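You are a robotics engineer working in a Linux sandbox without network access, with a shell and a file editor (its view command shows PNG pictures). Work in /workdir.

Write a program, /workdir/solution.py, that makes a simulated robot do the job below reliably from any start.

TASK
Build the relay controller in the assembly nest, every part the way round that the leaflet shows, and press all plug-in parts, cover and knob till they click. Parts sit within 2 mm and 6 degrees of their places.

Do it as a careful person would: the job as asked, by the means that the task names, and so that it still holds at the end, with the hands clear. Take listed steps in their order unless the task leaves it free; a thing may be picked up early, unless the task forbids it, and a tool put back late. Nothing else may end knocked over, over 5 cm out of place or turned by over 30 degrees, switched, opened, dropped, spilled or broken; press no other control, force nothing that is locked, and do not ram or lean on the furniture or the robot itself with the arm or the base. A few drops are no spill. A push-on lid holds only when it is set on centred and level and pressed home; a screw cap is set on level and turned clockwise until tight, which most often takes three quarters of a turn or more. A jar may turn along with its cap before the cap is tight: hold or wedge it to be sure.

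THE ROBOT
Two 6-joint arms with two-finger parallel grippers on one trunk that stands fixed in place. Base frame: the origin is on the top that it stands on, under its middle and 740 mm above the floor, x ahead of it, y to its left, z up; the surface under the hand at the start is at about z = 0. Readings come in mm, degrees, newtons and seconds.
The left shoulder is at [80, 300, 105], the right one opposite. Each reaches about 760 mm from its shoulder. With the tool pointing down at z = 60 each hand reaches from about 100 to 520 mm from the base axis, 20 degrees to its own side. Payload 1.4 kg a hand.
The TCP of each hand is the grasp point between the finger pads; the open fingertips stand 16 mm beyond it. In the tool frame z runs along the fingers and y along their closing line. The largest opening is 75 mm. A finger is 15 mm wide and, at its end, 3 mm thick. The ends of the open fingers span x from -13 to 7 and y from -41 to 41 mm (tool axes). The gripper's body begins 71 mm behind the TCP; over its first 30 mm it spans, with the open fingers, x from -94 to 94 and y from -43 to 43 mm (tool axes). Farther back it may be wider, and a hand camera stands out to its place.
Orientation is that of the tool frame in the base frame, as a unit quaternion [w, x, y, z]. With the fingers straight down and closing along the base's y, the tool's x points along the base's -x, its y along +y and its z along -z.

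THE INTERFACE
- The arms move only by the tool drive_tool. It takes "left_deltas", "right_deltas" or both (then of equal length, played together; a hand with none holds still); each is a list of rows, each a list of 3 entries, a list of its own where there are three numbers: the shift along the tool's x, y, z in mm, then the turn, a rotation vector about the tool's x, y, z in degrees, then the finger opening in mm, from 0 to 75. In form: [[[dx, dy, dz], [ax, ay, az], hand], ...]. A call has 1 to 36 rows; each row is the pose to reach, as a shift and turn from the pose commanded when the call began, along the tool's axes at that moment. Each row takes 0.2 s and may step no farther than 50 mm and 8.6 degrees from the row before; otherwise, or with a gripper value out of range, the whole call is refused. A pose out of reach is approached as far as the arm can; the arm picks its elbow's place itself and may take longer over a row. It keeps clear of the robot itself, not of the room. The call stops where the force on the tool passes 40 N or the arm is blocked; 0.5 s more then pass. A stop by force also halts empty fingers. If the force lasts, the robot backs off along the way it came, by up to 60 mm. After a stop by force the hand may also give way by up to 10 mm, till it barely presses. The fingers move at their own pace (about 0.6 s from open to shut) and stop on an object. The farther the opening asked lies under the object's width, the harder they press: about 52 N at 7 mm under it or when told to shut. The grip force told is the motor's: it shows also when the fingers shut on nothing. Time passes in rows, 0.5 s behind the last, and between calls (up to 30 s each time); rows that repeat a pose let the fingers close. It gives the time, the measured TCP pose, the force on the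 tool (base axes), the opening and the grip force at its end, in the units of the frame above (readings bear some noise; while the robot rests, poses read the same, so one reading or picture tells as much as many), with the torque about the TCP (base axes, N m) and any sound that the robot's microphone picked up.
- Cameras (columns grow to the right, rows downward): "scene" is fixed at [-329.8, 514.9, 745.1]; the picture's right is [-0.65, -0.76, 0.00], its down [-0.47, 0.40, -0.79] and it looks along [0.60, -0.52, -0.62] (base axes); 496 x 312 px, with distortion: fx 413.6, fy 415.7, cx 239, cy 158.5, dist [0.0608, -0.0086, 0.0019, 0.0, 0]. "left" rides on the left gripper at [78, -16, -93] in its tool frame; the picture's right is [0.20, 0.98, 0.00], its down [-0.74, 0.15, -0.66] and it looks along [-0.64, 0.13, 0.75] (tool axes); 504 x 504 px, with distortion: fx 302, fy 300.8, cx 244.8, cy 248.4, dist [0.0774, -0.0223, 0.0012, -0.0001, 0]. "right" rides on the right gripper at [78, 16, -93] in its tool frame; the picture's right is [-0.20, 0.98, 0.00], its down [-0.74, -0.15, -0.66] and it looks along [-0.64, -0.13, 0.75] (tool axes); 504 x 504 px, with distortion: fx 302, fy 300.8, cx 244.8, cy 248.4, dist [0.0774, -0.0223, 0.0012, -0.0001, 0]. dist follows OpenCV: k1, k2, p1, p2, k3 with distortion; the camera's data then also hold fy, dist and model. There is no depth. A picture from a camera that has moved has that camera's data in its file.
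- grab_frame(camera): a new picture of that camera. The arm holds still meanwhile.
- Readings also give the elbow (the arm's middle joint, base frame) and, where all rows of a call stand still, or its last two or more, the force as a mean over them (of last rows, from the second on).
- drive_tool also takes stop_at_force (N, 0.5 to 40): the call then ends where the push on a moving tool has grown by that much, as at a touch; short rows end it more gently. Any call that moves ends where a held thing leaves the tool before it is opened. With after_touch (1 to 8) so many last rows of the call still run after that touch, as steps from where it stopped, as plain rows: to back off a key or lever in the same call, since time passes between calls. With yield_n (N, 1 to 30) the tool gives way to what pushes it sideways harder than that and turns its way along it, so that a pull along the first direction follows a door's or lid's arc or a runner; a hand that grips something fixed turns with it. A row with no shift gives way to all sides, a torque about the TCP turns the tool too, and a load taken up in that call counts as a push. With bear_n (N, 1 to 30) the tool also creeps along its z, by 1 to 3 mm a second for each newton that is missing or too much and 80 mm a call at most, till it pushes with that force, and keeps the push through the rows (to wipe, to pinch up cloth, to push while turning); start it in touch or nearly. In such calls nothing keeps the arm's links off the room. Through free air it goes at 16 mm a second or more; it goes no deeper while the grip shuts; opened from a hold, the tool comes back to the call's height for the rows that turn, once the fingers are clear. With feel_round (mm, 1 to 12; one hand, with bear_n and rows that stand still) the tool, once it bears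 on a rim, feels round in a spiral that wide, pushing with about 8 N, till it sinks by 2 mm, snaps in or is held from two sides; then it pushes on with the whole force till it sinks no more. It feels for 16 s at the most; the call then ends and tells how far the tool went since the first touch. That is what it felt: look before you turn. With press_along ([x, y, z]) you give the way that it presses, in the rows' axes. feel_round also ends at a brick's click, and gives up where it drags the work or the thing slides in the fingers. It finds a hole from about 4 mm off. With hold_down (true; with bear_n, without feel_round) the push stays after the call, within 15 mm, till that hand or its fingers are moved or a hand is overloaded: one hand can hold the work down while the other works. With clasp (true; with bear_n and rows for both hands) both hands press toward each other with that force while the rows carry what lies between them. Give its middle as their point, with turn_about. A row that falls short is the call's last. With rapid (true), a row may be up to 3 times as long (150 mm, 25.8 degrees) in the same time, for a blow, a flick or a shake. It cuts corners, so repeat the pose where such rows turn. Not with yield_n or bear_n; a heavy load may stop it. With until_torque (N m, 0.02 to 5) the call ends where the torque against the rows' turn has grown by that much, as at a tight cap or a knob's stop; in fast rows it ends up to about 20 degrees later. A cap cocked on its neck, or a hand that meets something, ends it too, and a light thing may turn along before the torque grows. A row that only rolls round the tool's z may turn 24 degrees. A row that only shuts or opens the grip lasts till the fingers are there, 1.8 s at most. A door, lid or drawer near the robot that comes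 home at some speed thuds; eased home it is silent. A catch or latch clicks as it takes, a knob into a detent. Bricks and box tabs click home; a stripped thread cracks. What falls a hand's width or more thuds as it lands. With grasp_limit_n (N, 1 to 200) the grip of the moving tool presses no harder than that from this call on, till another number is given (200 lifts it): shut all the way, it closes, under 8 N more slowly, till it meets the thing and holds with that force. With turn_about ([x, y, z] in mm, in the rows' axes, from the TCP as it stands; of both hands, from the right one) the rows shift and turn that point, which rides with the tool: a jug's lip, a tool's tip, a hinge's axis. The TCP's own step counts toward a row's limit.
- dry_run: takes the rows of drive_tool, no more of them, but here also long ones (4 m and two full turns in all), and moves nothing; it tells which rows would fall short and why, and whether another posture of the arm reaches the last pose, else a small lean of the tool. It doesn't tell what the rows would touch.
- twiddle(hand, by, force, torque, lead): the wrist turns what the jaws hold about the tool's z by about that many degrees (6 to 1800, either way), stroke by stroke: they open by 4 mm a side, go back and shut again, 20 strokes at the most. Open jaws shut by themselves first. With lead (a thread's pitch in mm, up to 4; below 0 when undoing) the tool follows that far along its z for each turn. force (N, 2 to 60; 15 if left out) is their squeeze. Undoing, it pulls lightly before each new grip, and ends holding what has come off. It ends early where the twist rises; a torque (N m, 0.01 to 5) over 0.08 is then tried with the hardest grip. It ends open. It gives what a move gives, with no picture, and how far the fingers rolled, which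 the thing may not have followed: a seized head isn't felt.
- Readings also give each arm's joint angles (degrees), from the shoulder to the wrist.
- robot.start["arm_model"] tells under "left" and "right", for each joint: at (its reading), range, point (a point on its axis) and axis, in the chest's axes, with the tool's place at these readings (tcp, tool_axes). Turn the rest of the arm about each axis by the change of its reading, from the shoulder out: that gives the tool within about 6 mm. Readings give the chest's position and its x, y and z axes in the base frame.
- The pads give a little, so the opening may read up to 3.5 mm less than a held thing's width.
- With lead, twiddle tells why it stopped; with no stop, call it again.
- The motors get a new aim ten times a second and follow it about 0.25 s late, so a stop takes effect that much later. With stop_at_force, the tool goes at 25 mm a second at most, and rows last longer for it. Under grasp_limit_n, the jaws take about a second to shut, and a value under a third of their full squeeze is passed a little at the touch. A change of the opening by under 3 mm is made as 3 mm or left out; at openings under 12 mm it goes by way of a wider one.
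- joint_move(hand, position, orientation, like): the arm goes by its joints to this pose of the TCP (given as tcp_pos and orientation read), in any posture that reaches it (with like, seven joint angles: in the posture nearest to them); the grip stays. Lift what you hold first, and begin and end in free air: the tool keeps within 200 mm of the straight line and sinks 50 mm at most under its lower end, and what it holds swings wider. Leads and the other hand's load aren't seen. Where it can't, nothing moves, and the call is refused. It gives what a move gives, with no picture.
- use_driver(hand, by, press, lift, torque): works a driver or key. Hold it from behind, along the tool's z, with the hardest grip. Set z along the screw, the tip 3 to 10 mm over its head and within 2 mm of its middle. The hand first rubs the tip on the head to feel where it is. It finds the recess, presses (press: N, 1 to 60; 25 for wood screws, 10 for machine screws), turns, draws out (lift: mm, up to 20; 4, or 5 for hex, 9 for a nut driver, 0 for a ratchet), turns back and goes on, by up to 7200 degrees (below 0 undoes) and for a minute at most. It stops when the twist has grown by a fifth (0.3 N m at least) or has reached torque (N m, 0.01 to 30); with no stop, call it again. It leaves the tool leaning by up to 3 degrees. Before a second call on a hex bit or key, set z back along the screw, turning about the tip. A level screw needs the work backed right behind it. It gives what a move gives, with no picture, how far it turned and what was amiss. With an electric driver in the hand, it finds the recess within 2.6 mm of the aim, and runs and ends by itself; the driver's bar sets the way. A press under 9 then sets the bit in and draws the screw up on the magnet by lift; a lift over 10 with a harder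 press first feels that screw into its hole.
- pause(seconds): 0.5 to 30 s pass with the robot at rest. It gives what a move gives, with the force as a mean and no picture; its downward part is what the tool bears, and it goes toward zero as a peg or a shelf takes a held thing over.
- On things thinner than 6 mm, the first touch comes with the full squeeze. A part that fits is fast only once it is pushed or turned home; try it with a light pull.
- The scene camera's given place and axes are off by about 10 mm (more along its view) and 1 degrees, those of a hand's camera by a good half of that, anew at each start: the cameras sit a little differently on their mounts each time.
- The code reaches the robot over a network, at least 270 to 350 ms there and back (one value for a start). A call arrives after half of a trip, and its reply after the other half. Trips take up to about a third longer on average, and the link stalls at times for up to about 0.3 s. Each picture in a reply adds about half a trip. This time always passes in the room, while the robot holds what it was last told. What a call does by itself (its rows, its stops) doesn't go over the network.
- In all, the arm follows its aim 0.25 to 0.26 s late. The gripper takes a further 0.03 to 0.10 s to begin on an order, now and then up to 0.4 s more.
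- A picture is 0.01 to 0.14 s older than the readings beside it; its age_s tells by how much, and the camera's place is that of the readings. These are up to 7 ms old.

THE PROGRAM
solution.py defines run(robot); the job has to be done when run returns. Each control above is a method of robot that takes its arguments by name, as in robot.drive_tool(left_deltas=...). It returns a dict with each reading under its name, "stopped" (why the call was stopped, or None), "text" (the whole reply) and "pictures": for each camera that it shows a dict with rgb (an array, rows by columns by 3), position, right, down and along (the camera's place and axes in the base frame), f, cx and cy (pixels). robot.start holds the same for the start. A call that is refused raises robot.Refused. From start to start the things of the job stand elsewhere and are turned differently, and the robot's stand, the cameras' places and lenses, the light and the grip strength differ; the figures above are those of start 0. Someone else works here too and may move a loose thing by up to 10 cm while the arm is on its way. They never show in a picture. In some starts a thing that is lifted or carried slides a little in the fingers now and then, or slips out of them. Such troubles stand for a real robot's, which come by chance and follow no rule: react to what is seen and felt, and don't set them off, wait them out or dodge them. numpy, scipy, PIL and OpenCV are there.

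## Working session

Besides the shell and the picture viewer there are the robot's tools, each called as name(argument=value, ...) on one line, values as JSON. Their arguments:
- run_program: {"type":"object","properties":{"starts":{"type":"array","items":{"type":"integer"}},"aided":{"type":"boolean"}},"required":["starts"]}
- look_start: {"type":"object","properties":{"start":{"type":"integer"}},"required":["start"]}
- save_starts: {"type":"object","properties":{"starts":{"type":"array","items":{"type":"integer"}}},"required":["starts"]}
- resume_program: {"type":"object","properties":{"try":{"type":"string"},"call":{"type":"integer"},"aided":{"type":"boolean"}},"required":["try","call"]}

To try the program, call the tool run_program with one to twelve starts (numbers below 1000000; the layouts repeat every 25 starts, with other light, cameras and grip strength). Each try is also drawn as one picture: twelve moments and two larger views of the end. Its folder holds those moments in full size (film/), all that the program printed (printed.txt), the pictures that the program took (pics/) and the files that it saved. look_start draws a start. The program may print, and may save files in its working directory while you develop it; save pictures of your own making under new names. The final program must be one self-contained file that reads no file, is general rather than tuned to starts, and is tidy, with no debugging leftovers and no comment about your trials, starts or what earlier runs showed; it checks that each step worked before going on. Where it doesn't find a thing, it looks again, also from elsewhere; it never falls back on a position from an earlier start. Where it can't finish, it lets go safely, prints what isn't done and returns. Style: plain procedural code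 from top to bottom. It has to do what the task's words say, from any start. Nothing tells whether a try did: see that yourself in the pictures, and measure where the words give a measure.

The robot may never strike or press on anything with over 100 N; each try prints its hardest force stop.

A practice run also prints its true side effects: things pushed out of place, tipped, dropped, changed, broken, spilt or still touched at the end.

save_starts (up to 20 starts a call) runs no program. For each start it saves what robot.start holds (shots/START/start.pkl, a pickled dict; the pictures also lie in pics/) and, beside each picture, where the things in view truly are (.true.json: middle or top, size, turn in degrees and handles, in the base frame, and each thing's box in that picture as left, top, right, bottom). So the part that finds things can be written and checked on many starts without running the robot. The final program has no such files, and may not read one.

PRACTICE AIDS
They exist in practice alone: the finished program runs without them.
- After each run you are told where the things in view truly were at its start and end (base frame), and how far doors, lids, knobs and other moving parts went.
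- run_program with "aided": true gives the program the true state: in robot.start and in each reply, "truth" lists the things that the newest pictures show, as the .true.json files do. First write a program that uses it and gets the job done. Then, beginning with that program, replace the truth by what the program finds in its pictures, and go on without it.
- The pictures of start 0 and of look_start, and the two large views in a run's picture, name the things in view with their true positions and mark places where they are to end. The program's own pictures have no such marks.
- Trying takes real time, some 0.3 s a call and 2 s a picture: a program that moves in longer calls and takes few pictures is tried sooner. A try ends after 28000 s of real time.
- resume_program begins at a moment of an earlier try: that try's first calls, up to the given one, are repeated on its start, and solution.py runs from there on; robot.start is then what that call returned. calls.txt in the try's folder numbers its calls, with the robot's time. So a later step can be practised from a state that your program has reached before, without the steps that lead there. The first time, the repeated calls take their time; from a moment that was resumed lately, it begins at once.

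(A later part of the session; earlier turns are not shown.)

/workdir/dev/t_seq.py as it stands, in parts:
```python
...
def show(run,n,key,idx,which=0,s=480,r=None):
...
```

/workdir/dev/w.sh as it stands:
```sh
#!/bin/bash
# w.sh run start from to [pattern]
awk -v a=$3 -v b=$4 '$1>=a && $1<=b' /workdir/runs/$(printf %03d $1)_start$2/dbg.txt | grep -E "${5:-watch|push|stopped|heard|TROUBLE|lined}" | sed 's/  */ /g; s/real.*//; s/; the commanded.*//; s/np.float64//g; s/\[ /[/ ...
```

```bash
cd /workdir/dev; ./w.sh 22 303 80 215 'base|held|closed|watch|push|aim|TROUBLE|hover' | head -70
```

```text
 83 169 base 1 left q 0.83 lead 160 [325. 392.1 2. ] [-0.01 -0.02 1. ]
 85 173 base 2 left q 0.80 lead 326 [324.9 393.1 1.2] [-0.01 -0.03 1. ]
 85 173 carry base ('left', 5) None
 85 173 ## plan base 
 87 182 hover q 0.11 [-0.6 -5.9 1.7 0.1 0.6 3.5]
 87 182 TROUBLE the base isn't where it was
 87 182 ## trouble base 
 91 189 base 1 left q 0.86 lead 180 [403.4 357.3 0.2] [0.01 0. 1. ]
 93 195 base 2 left q 0.87 lead 337 [403.5 357.4 -0.3] [0.01 0. 1. ]
 93 195 carry base ('left', 11) None
 93 195 ## plan base 
 95 201 hover q 0.85 [2.6 0.2 0.3 -0.5 0.5 -0.1]
 99 207 closed [-1.2 0. -1.4 0.1 0.1 -0.1] 55.1 56
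 101 208 held q 0.84 [0.84] [-0.3 -1.1 0.2 -0.1 -0.2 0.3] 2
 101 208 carry base ('left', 0) None
 101 208 ## held base 
 106 226 reg l.nest 376/422 l.base 144/173 r.nest 362/420 r.base 194/260 [-0.5 -1.1 -0.5] [-0.2 -0.2 -2. ] [0. 0. 0.] [0. 0. 0.] [-0.2 0.7 0.2]
 106 226 watch [-1.5 -2.7 13.4 -0.3 -0.4 0.6]
 109 228 reg l.nest 367/413 l.base 148/174 r.nest 364/422 r.base 218/258 [-0.2 -0.1 -0.1] [0. -0. 0.] [0. 0. 0.] [0. 0. 0.] [0.3 -0.4 -0.2]
 109 228 watch [0.5 -0.9 16.1 -0.2 -0.2 0.1]
 112 233 aim [0. 0.]
 112 233 ## lined base 
 115 234 reg l.nest 447/506 l.base 127/163 r.nest 310/415 r.base 60/158 [0.4 1. 0.3] [0.1 -0.6 -0.1] [0. 0. 0.] [0. 0. 0.] [-1. -0.9 -1.9]
 115 234 held q 0.58 [0.73, 0.46] [-7.6 -0.3 -0.9 -0.6 0.5 -0.2] 16
 115 234 reg l.nest 382/431 l.base 121/167 r.nest 306/389 r.base 71/181 [0.1 -0.3 0.3] [-0.2 -0.1 -0.2] [0. 0. 0.] [0. 0. 0.] [0.3 0.1 -0.4]
 115 234 watch [7.1 0.1 3.3 -1.4 1.6 -0.1]
 118 240 reg l.nest 377/426 l.base 121/167 r.nest 311/387 r.base 75/177 [0.2 0. -0. ] [-0.2 0. -0.1] [0. 0. 0.] [0. 0. 0.] [-0.2 1.6 0.8]
 118 240 held q 0.61 [0.67, 0.57] [-0.5 0.6 0.6 1.7 -0.1 0. ] 16
 118 240 reg l.nest 385/434 l.base 117/169 r.nest 316/392 r.base 65/175 [-0.1 0. -0. ] [-0.1 -0. -0. ] [0. 0. 0.] [0. 0. 0.] [-0.4 -0.1 0.6]
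 118 240 watch [6.4 0.9 8. -2.2 2.5 -0.6]
 120 247 aim [0. 0.]
 120 247 ## lined base 
 123 249 reg l.nest 406/457 l.base 116/145 r.nest 330/408 r.base 79/223 [-0.4 0.2 0.5] [0.1 -0.2 0. ] [0. 0. 0.] [0. 0. 0.] [0.1 -0.3 1.2]
 123 249 held q 0.74 [0.79, 0.71] [-1.1 0.3 1.3 1. -0.1 0.1] 16
 123 249 reg l.nest 404/456 l.base 113/156 r.nest 335/411 r.base 83/222 [-0.1 -0. 0.1] [0.1 -0. 0. ] [0. 0. 0.] [0. 0. 0.] [-1. -0.1 1.2]
 123 249 watch [-3.4 1.1 6.7 1. 1.3 0.4]
 126 255 reg l.nest 406/459 l.base 118/167 r.nest 333/388 r.base 95/247 [0.4 0. -0.6] [-0.2 0. 0. ] [0. 0. 0.] [0. 0. 0.] [0.5 0.2 -0.2]
 126 255 held q 0.53 [0.69, 0.41] [-9.5 -0.1 0.6 1.1 1.6 0.1] 16
 126 255 reg l.nest 403/454 l.base 106/165 r.nest 319/393 r.base 51/166 [-0. 0.1 0.1] [-0.1 -0.2 -0.1] [0. 0. 0.] [0. 0. 0.] [-0.4 0.1 -0.8]
 126 255 watch [6.1 -0.5 5.6 -0.4 3.2 0.4]
 127 261 aim [0. 0.]
 127 261 ## lined base 
 130 263 reg l.nest 417/474 l.base 136/168 r.nest 348/414 r.base 69/223 [-0.9 -0.4 0.7] [-0. -0. -0.1] [0. 0. 0.] [0. 0. 0.] [-2.6 0.2 0.9]
 130 263 held q 0.67 [0.71, 0.64] [5.3 0.5 0.9 1.5 -1. -0.3] 16
 130 263 reg l.nest 406/456 l.base 112/152 r.nest 353/409 r.base 93/237 [0.3 -0.1 -0.3] [-0.1 0.2 0.1] [0. 0. 0.] [0. 0. 0.] [-0.8 -0.1 1.1]
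 130 263 watch [-13.8 1.6 7.6 1.4 0.4 0.4]
 131 270 push 8 [0.6, -0.6, 10.5]
 135 272 reg l.nest 418/474 l.base 118/165 r.nest 353/427 r.base 100/209 [0.3 0.8 -0.6] [0.4 -0.4 0.2] [0. 0. 0.] [0. 0. 0.] [-2. 0.8 -0.3]
 135 272 held q 0.65 [0.72, 0.59] [-0.7 0.2 0.5 -0. 0.1 -0.1] 16
 135 272 reg l.nest 433/487 l.base 116/160 r.nest 348/421 r.base 113/201 [0.8 -0. -0.2] [-0.2 -0.3 -0.1] [0. 0. 0.] [0. 0. 0.] [0. -0.2 -0.1]
 135 272 watch [-14.1 1.3 4.2 -0.7 2.2 -0.3]
 138 279 reg l.nest 411/463 l.base 117/163 r.nest 343/415 r.base 93/206 [-0.5 0.4 -0.3] [-0.1 -0. -0.1] [0. 0. 0.] [0. 0. 0.] [-0.1 -0.8 0.2]
 138 279 held q 0.65 [0.73, 0.59] [-0.5 -0.2 0.3 -0.2 0.1 -0.2] 16
 138 279 reg l.nest 426/480 l.base 117/162 r.nest 342/415 r.base 97/212 [-0.1 0.1 0. ] [-0. -0.1 -0.1] [0. 0. 0.] [0. 0. 0.] [-0.6 -0. 0.3]
 138 279 watch [-14.6 1.2 5.4 -0.8 2.2 -0.4]
 141 287 aim [0. 0.]
 141 287 ## lined base 
 144 288 reg l.nest 393/444 l.base 110/138 r.nest 325/405 r.base 102/208 [-1.1 -0.7 0.6] [0.1 -0.2 -0.1] [0. 0. 0.] [0. 0. 0.] [0.1 -0. -0.1]
 144 288 held q 0.75 [0.79, 0.72] [-0.5 -0.2 0.2 -0.4 0.2 0.1] 16
 144 288 reg l.nest 385/438 l.base 110/138 r.nest 324/406 r.base 123/217 [-0.5 0.1 0.2] [0.2 -0.2 -0. ] [0. 0. 0.] [0. 0. 0.] [-0.7 0.1 0.4]
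 144 288 watch [-4.9 1.2 5.4 0.1 1.8 0.3]
 147 294 reg l.nest 389/442 l.base 116/147 r.nest 331/407 r.base 107/213 [1. 0.3 -0.5] [-0.2 0.1 -0.1] [0. 0. 0.] [0. 0. 0.] [0.1 0.5 0.3]
 147 294 held q 0.75 [0.8, 0.7] [-1.1 -0.2 0.8 0.1 0.2 -0. ] 16
 147 294 reg l.nest 389/443 l.base 115/146 r.nest 331/407 r.base 112/213 [-0. 0. -0.1] [-0. -0. -0.1] [0. 0. 0.] [0. 0. 0.] [-1.1 0.3 0.9]
 147 294 watch [-4.6 0.6 6.2 -0.2 1.9 0.3]
 152 304 aim [0. 0.]
 152 304 ## lined base 
 155 306 reg l.nest 380/435 l.base 113/161 r.nest 319/397 r.base 112/206 [0.3 0.1 0.3] [-0. -0.3 -0. ] [0. 0. 0.] [0. 0. 0.] [0. -0.4 -0.8]
 155 306 held q 0.68 [0.73, 0.65] [-5.3 -0.3 0.8 0.6 0.6 0. ] 16
 155 306 reg l.nest 384/433 l.base 117/164 r.nest 324/403 r.base 116/161 [0.6 -0.4 0.1] [-0.4 0. -0.2] [0. 0. 0.] [0. 0. 0.] [-4. 0.3 -0.5]
```

```bash
cd /workdir/dev; ./w.sh 22 303 390 540 'carry|held|closed|watch|push|aim|TROUBLE|hover' | head -64;  ./w.sh 22 303 420 445 'reg'
```

```text
 393 707 carry teal relay None None
 395 717 hover q 0.82 [0.7 1.7 1. -0.7 -0.1 0.1]
 399 723 closed [1.1 -0.3 -0.3 0.3 0. -0.2] 28.4 29.85
 401 724 held q 0.82 [0.82] [-0.9 0.2 -0.2 -0.1 -0.4 -0.4] 2
 403 730 held q 0.82 [0.82] [0.7 -0.1 -0.1 -0.2 -0.2 0.1] 2
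 410 741 carry teal relay ('left', 33) 47
 412 747 hover q 0.84 [0.5 -1. 1. 0.4 0.1 -0.8]
 416 753 closed [1. -0.1 0.6 0. 0.1 0.1] 27.7 29.0
 418 754 held q 0.82 [0.82] [0.9 -0.5 0.2 0. 0. -0.4] 2
 418 754 carry teal relay ('left', 0) 47
 421 765 held q 0.86 [0.86] [-0.9 0.9 -1.4 -0.3 0. 0.3] 2
 423 771 hover q 0.85 [0.9 -2. 2.4 0. 0.9 0.6]
 427 776 closed [0.8 -0.8 0.2 0.3 0.3 -0. ] 28.1 29.0
 430 779 held q 0.79 [0.79] [-0. -1.3 -0.3 -0. 0. 0.3] 2
 430 779 carry teal relay ('right', 0) None
 430 779 ## held teal relay 
 435 797 watch [2.8 -0.4 15.3 0.3 -0.4 0. ]
 438 800 watch [-0.9 -1.2 16.7 0.7 0.2 0. ]
 439 803 aim [0. 0.]
 442 804 watch [-3. -2.5 5.3 -0.8 1. -0. ]
 445 807 watch [-1.9 -2.2 7.1 -0.4 0.5 -0.1]
 452 817 aim [0. 0.]
 455 818 watch [-2. 0.1 5.2 -0.3 0.8 0. ]
 458 821 watch [-1.3 0.9 8.1 0. 0.4 -0. ]
 461 826 aim [0. 0.]
 464 828 watch [-2.7 0.2 5.1 -0.5 0.9 0. ]
 465 832 push 22 [-2.7, -3.9, 23.3]
 469 834 watch [-2.1 0. 5.1 -0.7 1.2 -0.1]
 472 838 watch [-1.4 0.3 8.8 -0.4 0.7 -0.2]
 475 842 aim [0. 0.]
 478 844 watch [-3. -0. 5.2 -0.3 0.8 -0.4]
 481 847 watch [-1.8 -0. 6.5 -0.3 0.7 0.1]
 482 850 aim [0. 0.]
 485 851 watch [-2.5 -0.1 5.1 -0.3 0.7 -0.1]
 488 854 watch [-1.8 0.4 7.6 -0.1 0.6 -0.1]
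 489 857 aim [0. 0.]
 492 859 watch [-3. 0.1 5.2 -0.2 1.1 -0.4]
 493 863 push 22 [-5.0, -5.7, 23.7]
 497 866 watch [-3. -0.2 5.2 -0.3 0.9 -0.4]
 500 869 watch [-1.7 0.1 7.1 -0.1 0.8 -0.4]
 501 871 aim [0. 0.]
 504 873 watch [-2.4 0.4 5.2 -0. 0.6 -0.1]
 507 876 watch [-1.2 0.9 9.7 0.3 0.2 -0.2]
 508 879 aim [0. 0.]
 511 880 watch [-1.9 0.6 5.1 -0.1 0.8 -0. ]
 514 883 watch [-1.1 0.7 6.6 -0. 0.8 0.1]
 515 886 aim [0. 0.]
 518 888 watch [-3. 0.3 5.1 -0.2 0.7 0. ]
 519 892 push 22 [-2.7, -5.2, 24.8]
 523 894 watch [-3. 0.1 5.1 -0.6 1.1 0.1]
 526 897 watch [-2.1 0.7 9.1 -0.2 0.7 -0.4]
 527 900 aim [0. 0.]
 530 902 watch [-2.8 0.5 5.2 -0.1 1.1 -0.2]
 532 906 TROUBLE the teal relay doesn't go in
 537 922 held q 0.83 [0.83] [-2.4 1.5 -0.4 -0.1 -0.1 -0. ] 2
 435 797 reg r.nest 326/369 r.base 130/153 r.board 137/284 r.teal 98/123 l.nest 292/403 l.base 107/148 l.board 190/233 l.teal 39/51 [-0.7 0.7 0.1] [0.
 438 800 reg r.nest 329/372 r.base 154/185 r.board 149/289 r.teal 80/101 l.nest 293/401 l.base 112/148 l.board 195/237 l.teal 30/40 [0.1 -0.1 -0. ] [-
 442 804 reg r.nest 305/345 r.base 102/125 r.board 89/214 r.teal 95/125 l.nest 289/395 l.base 134/174 l.board 179/222 l.teal 22/31 [0. -0. 0.] [-0. 1.
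 445 807 reg r.nest 310/351 r.base 129/154 r.board 76/200 r.teal 84/111 l.nest 297/405 l.base 112/148 l.board 178/222 l.teal 24/34 [0. -0. -0.1] [0. -
```

```bash
cd /workdir/dev; awk '$1>=436 && $1<=470' ../runs/022_start303/dbg.txt | grep -E 'settled|reg|watch' | sed 's/  */ /g; s/r.nest.*l.teal [0-9/]*//' ; python - <<'E' 2>&1 | tail -6
from t_seq import *
ims=show(22,303,'base',[1,2,3,4],s=500)
cv2.imwrite('../v/a.png',np.vstack([np.hstack(ims[0::2]),np.hstack(ims[1::2])])[...,::-1])
E
```

```text
 436 800 settled 0 [ 0.35 -1.17 0.38]
 438 800 reg  [ 0.1 -0.1 -0. ] [-0.2 -2.1 -0.5] [ 0.1 -0.1 0. ] [-0.1 -0.5 0. ] [-0.1 1.7 1.6]
 438 800 watch [-0.9 -1.2 16.7 0.7 0.2 0. ]
 439 803 settled 0 [-0.42 0.05 0.01]
 442 804 reg  [ 0. -0. 0.] [-0. 1.7 0.8] [-0. 0.1 0. ] [-0. -0.1 0. ] [ 0.6 -2.9 -1.9]
 442 804 watch [-3. -2.5 5.3 -0.8 1. -0. ]
 445 807 reg  [ 0. -0. -0.1] [ 0. -0.9 -0.5] [ 0. -0. 0.] [-0.1 -0.1 0. ] [0.2 1.1 0.1]
 445 807 watch [-1.9 -2.2 7.1 -0.4 0.5 -0.1]
 452 817 settled 6 [ 0.71 -1.23 0.65]
 455 818 reg  [0. 0. 0.] [ 0.1 -0.6 0.4] [-0. 0. 0.] [-0.1 -0.1 0. ] [-0.1 -0.3 -0.6]
 455 818 watch [-2. 0.1 5.2 -0.3 0.8 0. ]
 458 821 reg  [-0. -0. -0.] [ 0. 0.2 -0.5] [ 0. -0. 0.] [-0.1 -0.1 0. ] [-0.2 0.4 0.2]
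 458 821 watch [-1.3 0.9 8.1 0. 0.4 -0. ]
 461 826 settled 2 [-0.14 -0.71 -0.53]
 464 828 reg  [ 0. -0. 0.] [0. 0.6 0.3] [-0. 0.1 0. ] [-0.1 0.1 0. ] [ 0.1 -0.5 0.5]
 464 828 watch [-2.7 0.2 5.1 -0.5 0.9 0. ]
 469 834 reg  [0.2 0. 0.1] [0.1 0.3 0.1] [-0.4 0. 0. ] [-0.3 0.1 0. ] [-0.2 -0.3 0.3]
 469 834 watch [-2.1 0. 5.1 -0.7 1.2 -0.1]
    [-1.5 -2.7 13.4 -0.3 -0.4  0.6]   0.6s
    [ 0.5 -0.9 16.1 -0.2 -0.2  0.1]   0.7s
  * [ 7.5  0.5  2.5 -2.3  1.2 -0.3] S 7.5s
    [ 6.3  0.9  8.  -2.2  2.5 -0.5] S 7.7s
  * [-3.4  1.1  6.7  1.   1.3  0.4] S 8.0s
     stack
```

View /workdir/v/a.png

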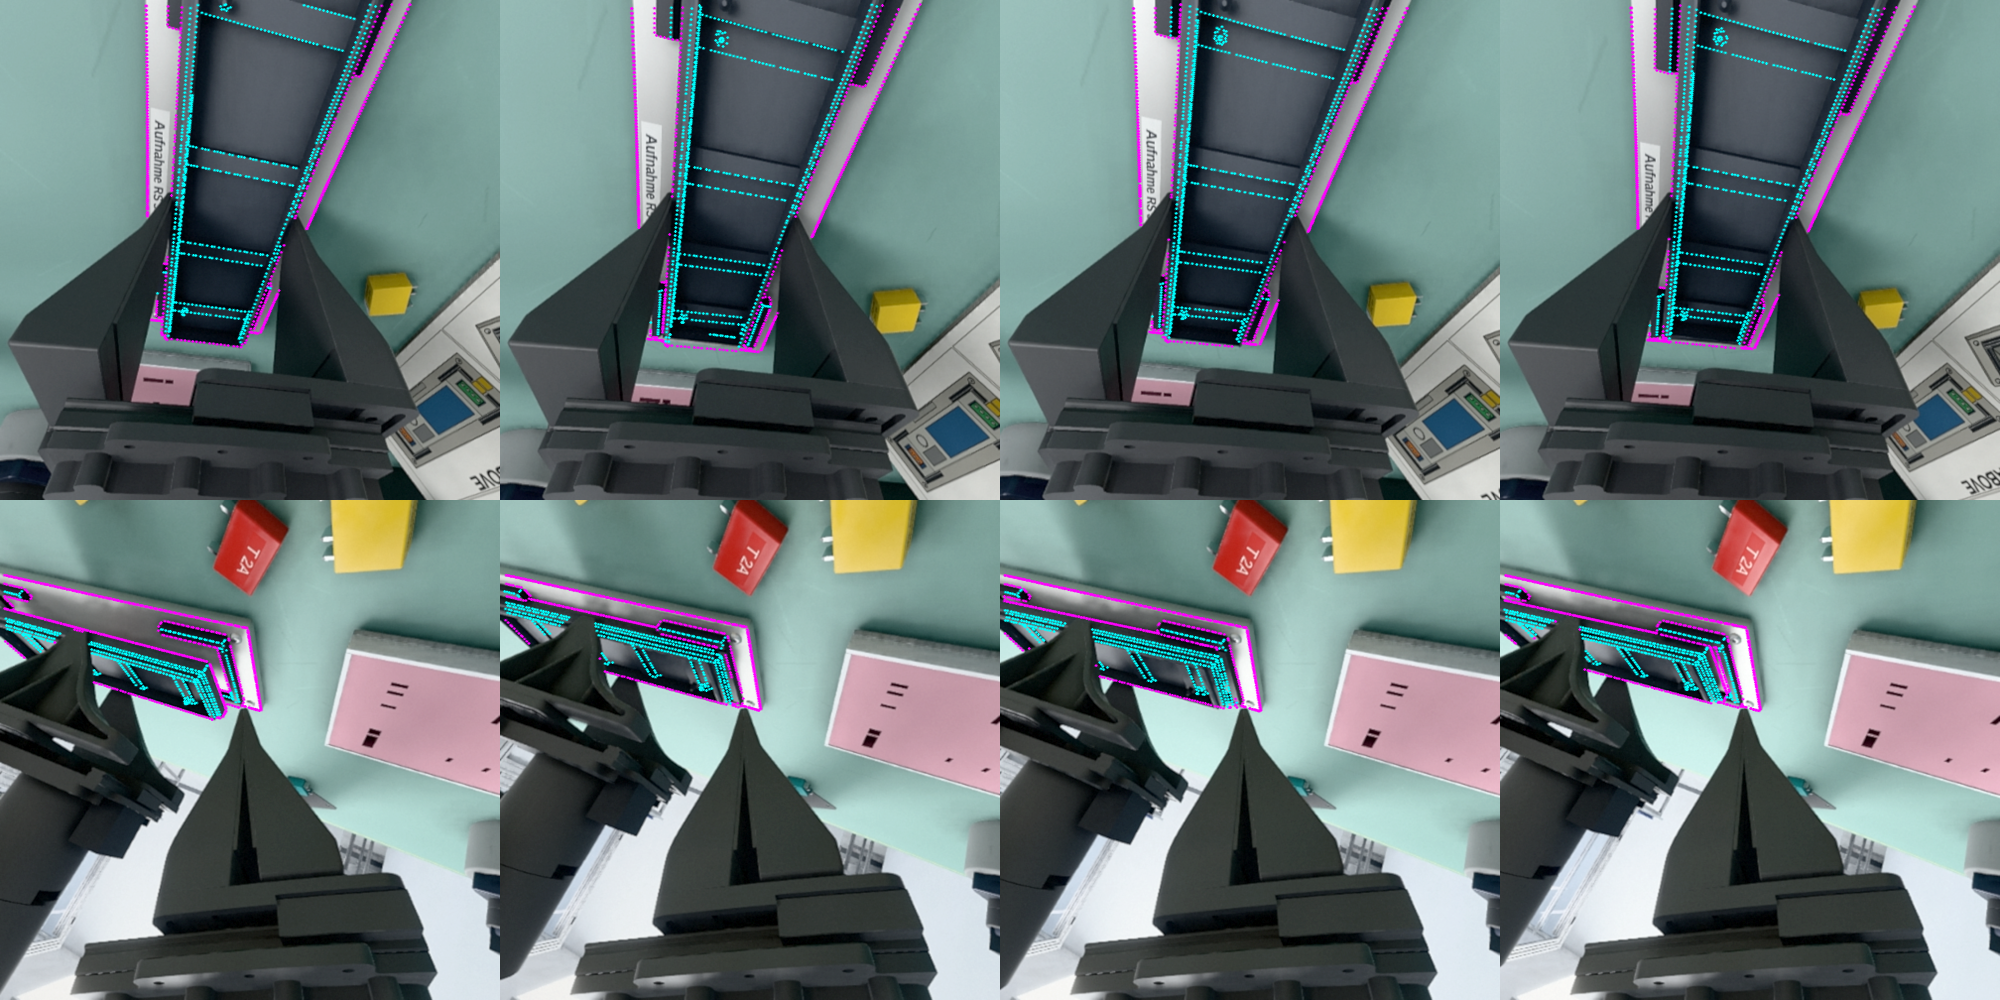

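```bash
cd /workdir && wc -l src/*.py && ls runs | tail -8
```

```text
    92 src/10_geometry.py
   183 src/20_arms.py
   195 src/30_shapes.py
    76 src/35_bulk.py
   414 src/40_vision.py
    84 src/50_calibration.py
   214 src/60_motion.py
   307 src/70_finding.py
   226 src/80_planning.py
   165 src/85_handling.py
   302 src/90_job.py
  2258 total
021_start215
021_start222
022_start303
022_start305
022_start309
022_start312
022_start315
022_start317
```

```bash
cd /workdir && cat src/90_job.py
```

```text
# ---------------------------------------------------------------- the job

# For each part: its seat in the nest's frame; the heights above the seat at which it is lined up, the last one a little
# above where it would be stopped if it missed; and the height below which it must have found its way in.
SEATS = {"base": (shift(z=8), (18, 10.5), 5),
         "board": (shift(z=14), (19, 10.5), 5),
         "yellow relay": (shift(RELAY_XS[0], 0, 16), (16, 9), 5),
         "teal relay": (shift(RELAY_XS[1], 0, 16), (16, 9), 5),
         "second yellow relay": (shift(RELAY_XS[2], 0, 16), (16, 9), 5),
         "fuse": (shift(FUSE_X, 0, 16.3), (16, 9), 4.8),
         "display": (shift(48, 0, 29.5), (17, 9.5), 5.3),
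         "cover": (shift(z=16.7), (58, 22, 14), 5),
         "knob": (shift(48, -12, 56), (17, 10), 5.5),
         "orange plug": (shift(88, 0, 23.8), (18, 11), 6.7),
         "green plug": (shift(-88, 0, 23.8) @ yawed(180), (18, 11), 6.7)}
LAID_IN = ("base", "board")
ATTEMPTS = 10
PECKS = 10
SPOTS = np.mgrid[-10:11, -10:11].reshape(2, -1).T * 0.35


def is_built(name):
    return name in NOW["things"] and NOW["things"][name]["built"]


def seat_of(name):
    """Where a part belongs, going by the part that takes it if that is built in."""
    holder = "base" if name in ("base", "board", "cover") else "board"
    if name == holder or not is_built(holder):
        return NOW["things"]["nest"]["pose"] @ SEATS[name][0]
    return NOW["things"][holder]["pose"] @ inverse(SEATS[holder][0]) @ SEATS[name][0]


def register(name, pictures):
    """Fits the assembly and the held part to some pictures at once; gives the least share of the held part's edges that were found.

    Unknown are five twists about the named part's seat: of each arm, of the housing in the nest, of the board in the
    housing, and of the part in the fingers.
    """
    things, seat, holder = NOW["things"], twist(untwist(seat_of(name))), next(iter(NOW["held"]), None)
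    housing = [part for part in ("base", "cover") if is_built(part)]
    bodies = [(["nest"], (0, 0, 0, 0, 0), (0.3, 0.7, 0.1)), (housing, (0, 0, 1, 0, 0), (0.3, 0.7, 0.1)),
              ([part for part in PARTS if is_built(part) and part not in housing], (0, 0, 1, 1, 0), (0.2, 0.7, 0.1)),
              ([name] * bool(holder), (holder == "left", holder == "right", 0, 0, 1), (0.2, 1.2 if name in LARGE else 2.5, 0.2))]
    bodies = [(names, np.array(signs), play, joined([(SHAPES[kind_of(each)], inverse(things[names[0]]["pose"]) @ things[each]["pose"])
                                                     for each in names])) for names, signs, play in bodies if names]
    unsure = [min(1, 0.15 + 0.5 * (hand == holder) + stride(NOW["joints"][hand], NOW["registered"].get(hand, 0)) / 100) for hand in SIDE]
    pads = adjoint(inverse(seat) @ tool_pose(holder or "left") @ shift(z=10))
    state, offsets = np.zeros(30), {}
    for width in (7, 4, 2.5, 1.4, 0.8):
        slide = np.diag(variances([0.4, 0.4, 0.02, 0.02, 0.02, 0.12])) * (1 if width < 3 else 0.02)
        doubts = block_diag(*[np.diag(variances([2.5, 2.5, 2, 0.5, 0.5, 0.6])) * share ** 2 for share in unsure], slide, slide,
                            pads @ np.diag(variances([2, 1, 2, 1, 1.5, 1])) @ pads.T)
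        follow_hands()
        terms = []
        for picture, (names, signs, play, shape) in itertools.product(pictures, bodies):
            view, before = (picture["hand"], names[0]), offsets.get((picture["hand"], names[0]), np.zeros(6))
            term = edge_term(views_of(names, [picture])[0], shape, seat @ twist(before), inverse(seat) @ things[names[0]]["pose"],
                             width, play, signs - np.eye(5)[list(SIDE).index(picture["hand"])])
            terms += [dict(term, view=view, before=before)] if term else []
        step = best_step(terms, np.linalg.inv(doubts), state, width)
        state, offsets = state + step, {term["view"]: term["offset"] for term in terms}
        for k, hand in enumerate(SIDE):
            learnt = NOW["learnt"][hand]
            learnt[STAND] = untwist(seat @ twist(step[6 * k:][:6]) @ inverse(seat) @ twist(learnt[STAND]))
        for names, signs, _, _ in bodies:
            for each in names:
                things[each]["pose"] = seat @ twist(signs @ step.reshape(5, 6)) @ inverse(seat) @ things[each]["pose"]
        if holder:
            things[name]["grip"] = inverse(tool_pose(holder)) @ things[name]["pose"]
    NOW["registered"] = {picture["hand"]: picture["joints"] for picture in pictures}
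    sightings = [sighting_of(term) for term in terms]
    fixed = [s for s in sightings if not holder or s["view"][1] != name]
    say("   reg", " ".join("%s.%s %d/%d" % (s["view"][0][0], s["view"][1][:5], s["found"], s["sought"]) for s in sightings), *[np.round(v, 1) for v in state.reshape(5, 6)[:, :3]])
    if share_found(fixed) < 0.35 or sum(s["found"] for s in fixed) < 50:
        raise Trouble(f"the seat of the {name} isn't where it was")
    return least_share([s for s in sightings if holder and s["view"][1] == name])


def post_watch(hand, name):
    """Puts the free hand's camera where it sees a part's seat from the side, as one camera can't judge depth."""
    seat, grip = seat_of(name), NOW["held"][hand]["grip"]
    postures = [NOW["joints"][hand], joints_for(hand, seat @ inverse(grip), -2)]
    own = unit((seat @ inverse(grip) @ camera_seat(hand) - seat)[:3, 3])

    avoid = [bulk for q in postures if q is not None for bulk in arm_bulks(hand, q)]
    shape = SHAPES[kind_of(name)]
    screens = table_of(arm_bulks(hand, postures[0])[:4] + [(SHAPES[t["kind"]]["bulk"], t["pose"]) for t in NOW["things"].values() if t["built"]]
                       + [(FLOOR, np.eye(4))])
    corners = moved(raised(seat, SEATS[name][1][-1]), shape["middle"] + 0.8 * np.array(box(*shape["half"])))

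    def dislike(toward):
        lines = corners[:, None] + np.arange(3, 60, 4)[:, None] * toward
        hidden = ((screens[..., :3] @ lines.reshape(-1, 3).T + screens[..., 3:]).max(1).min(0) < 0).reshape(8, -1).any(1).mean()
        return 500 / np.linalg.norm(np.cross(toward, own)) + 300 * abs(toward @ seat[:3, 0]) + 400 * abs(toward[2] - 0.55) + 900 * hidden

    go_to_one(viewpoints([OTHER[hand]], seat[:3, 3], 190, dislike, avoid), 0)


def watch(hand, name):
    """Learns from both cameras where the held part is; gives how far the corners of its underside are from their places."""
    held_by(hand)
    pictures = [snap(hand), snap(OTHER[hand])]
    if register(name, pictures) < 0.55:
        check_held(hand, pictures)
        register(name, pictures)
    thing, seat = NOW["held"][hand], seat_of(name)
    say("   watch", np.round(untwist(inverse(seat) @ thing["pose"]) * [1, 1, 1, 57, 57, 57], 1))
    underside = SHAPES[thing["kind"]]["corners"][::2] * (name != "knob")
    return moved(inverse(seat) @ thing["pose"], underside) - underside


def ways_to_hold(thing):
    return [way_held(hand) for hand in NOW["held"]] or ways_to_take(thing, thing["pose"])


def put_aside(thing):
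    """Lays a part on a free place, from which it can be built in; if the fingers can't get round it, drags it a little."""
    name, ways = thing["name"], ways_to_hold(thing)[:12]
    move = ways and plan_move(thing, ways, seat_of(name), SEATS[name][1][0])
    if not move and NOW["held"]:
        move = plan_release(thing, ways[0])
    pull = not move and not NOW["held"] and plan_drag(thing)
    say("move", name, move and (move[0]["hand"], move[0].get("cost"), move[1][:3, 3]), pull and (pull[0], lean_of(pull[1]), pull[2]))
    if pull:
        drag(thing, *pull)
    elif move:
        if not NOW["held"]:
            take(thing, move[0])
        lay_down(move[0]["hand"], move[1])
    else:
        raise Trouble(f"the {name} can't be moved")


def clear_nest():
    """Moves the parts that lie on the nest or against it."""
    nest = NOW["things"]["nest"]
    for _ in range(6):
        picture = look_at(middle_of(nest), 260)
        refresh(picture)
        gather(PARTS, [picture])
        zone = table_of([(KEEP_FREE, nest["pose"])])

        def in_the_way(name):
            return leeway([(SHAPES[kind_of(name)]["bulk"], NOW["things"][name]["pose"])], zone) < 0

        names = [name for name in PARTS[1:] if name in NOW["things"] and in_the_way(name)]
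        if not names:
            return
        for name in NOW["chance"].permutation(names).tolist() if NOW["doubt"] else names:
            thing = locate(name)
            if in_the_way(name):
                put_aside(thing)
    raise Trouble("the nest can't be cleared")


def fetch(name):
    """Gets a part into a hand that can build it in, by way of the other hand or of another place if need be; gives that hand."""
    for _ in range(10):
        thing = NOW["things"][name] if NOW["held"] else locate(name)
        way, place, taking = plan_carry(thing, ways_to_hold(thing), seat_of(name), SEATS[name][1][0]) or (None, None, None)
        say("carry", name, way and (way["hand"], round(way["cost"])), taking and round(taking["cost"]))
        if way is None:
            put_aside(thing)
        elif not NOW["held"]:
            mark("plan " + name)
            take(thing, way)
        elif taking:
            pass_on(way["hand"], place, taking)
        else:
            return way["hand"]
    raise Trouble(f"the {name} can't be brought to its seat")


def likeliest_spot(missed):
    """Where beside its seat a part will most likely go in, if it didn't at some spots."""
    def nearness(spots):
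        return np.exp(-((SPOTS[:, None] - np.reshape(spots, (-1, 2))) ** 2).sum(2) / 1.3)

    odds = np.exp(-np.linalg.norm(SPOTS / 0.55, axis=1)) * (1 - 0.8 * nearness(missed)).prod(1)
    return SPOTS[(nearness(SPOTS) @ odds).argmax()]


def insert(hand, name):
    """Sets the held part down on its seat, here and there till it sinks in; then presses it home and lets go of it."""
    thing, (_, heights, entered) = held_by(hand), SEATS[name]
    underside, missed = SHAPES[thing["kind"]]["corners"][::2], []

    def tool_at(*offset):
        return seat_of(name) @ shift(*offset) @ inverse(thing["grip"])

    reach(hand, tool_at(0, 0, heights[0]))
    post_watch(hand, name)
    for peck in range(PECKS):
        spot = likeliest_spot(missed)
        for height in heights[-1 if peck else 0:]:
            watch(hand, name)
            settle(hand, tool_at(*spot, height), moved(thing["grip"], underside), 0.9 if height == heights[-1] else 2.5)
        say("aim", spot)
        mark("lined " + name)
        glide(hand, tool_at(*spot, -1.5), 3)
        off = watch(hand, name)
        missed.append(off[:, :2].mean(0))
        hopeful = np.linalg.norm(off[:, :2].mean(0) - spot) < 1.5 or peck % 3 == 2
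        for forces in [[8]] if name in LAID_IN else [[22], [28, 32]]:
            if not NOW["clicks"] and (hopeful or off[:, 2].max() < entered):
                push(hand, moved(thing["grip"], np.zeros(3)), forces)
                off, hopeful = off if NOW["clicks"] else watch(hand, name), False
        if NOW["clicks"] or np.abs(off[:, :2]).max() < 3 and off[:, 2].max() < (3 if name in LAID_IN else entered - 1):
            say("final", name, watch(hand, name).mean(0))
            mark("final " + name)
            let_go(hand, seat_of(name))["built"] = True
            return
        glide(hand, raised(tool_pose(hand), heights[-1] + 1 - off[:, 2].max()), 4)
    glide(hand, raised(tool_pose(hand), heights[0] - heights[-1]))
    raise Trouble(f"the {name} doesn't go in")


def press_home(name):
    """Presses on a part in its seat with the shut fingertips."""
    thing = NOW["things"][name]
    touch = plan_touch(thing, top_of(thing), (0, 0, 0), (0, 12, 24))
    if touch is None:
        raise Trouble(f"the {name} can't be pressed")
    hand, T = touch
    reach(hand, raised(T, 20), 0)
    register(name, [snap(hand)])
    settle(hand, raised(T, 8), FINGERTIPS, 1.5)
    glide(hand, T, 4)
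    push(hand, FINGERTIPS[0], [22, 28, 32])
    glide(hand, raised(T, 20))


def build_in(name):
    """Gets a part into its seat; tells whether it is now built in for good. One that won't click is taken out next time."""
    if not is_built(name):
        if name == "base":
            clear_nest()
        hand = fetch(name)
        mark("held " + name)
        NOW["clicks"] = 0
        insert(hand, name)
    if name in LAID_IN:
        return True
    for _ in range(2):
        if not NOW["clicks"]:
            press_home(name)
    NOW["things"][name]["built"] = NOW["clicks"] > 0
    return NOW["clicks"] > 0


def free_hands():
    """Lays aside what is still held."""
    for hand in list(NOW["held"]):
        set_jaws(hand, 0)
        put_aside(held_by(hand))


def park():
    """Takes both hands clear of the work."""
    for hand in SIDE:
        if not go_to_one([(hand, q) for q in PARKINGS]):
            glide(hand, raised(tool_pose(hand), 30))
            raise NoWay(f"there is no clear way for the {hand} arm")


def assemble(name):
    """Builds one part in, again and again if need be, and less and less in the same way; tells whether it worked."""
    for attempt in range(ATTEMPTS):
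        try:
            NOW["doubt"] = min(12 * attempt, 40)
            calibrate()
            free_hands()
            if attempt % 3 == 2:
                park()
            if build_in(name):
                mark("built " + name)
                return True
        except (Trouble, NOW["robot"].Refused) as trouble:
            say("TROUBLE", trouble)
            mark("trouble " + name)
    return False


def withdraw():
    """Lets go of what is still held, and parks the arms."""
    for _ in range(4):
        try:
            free_hands()
            return park()
        except (Trouble, NOW["robot"].Refused) as trouble:
            print(f"Withdrawing: {trouble}")


def run(robot):
    begin(robot)
    left = list(PARTS)
    if survey():
        while left and assemble(left[0]):
            left.pop(0)
    withdraw()
    print("Not built in: " + ", ".join(left) if left else "The relay controller is built.")
```

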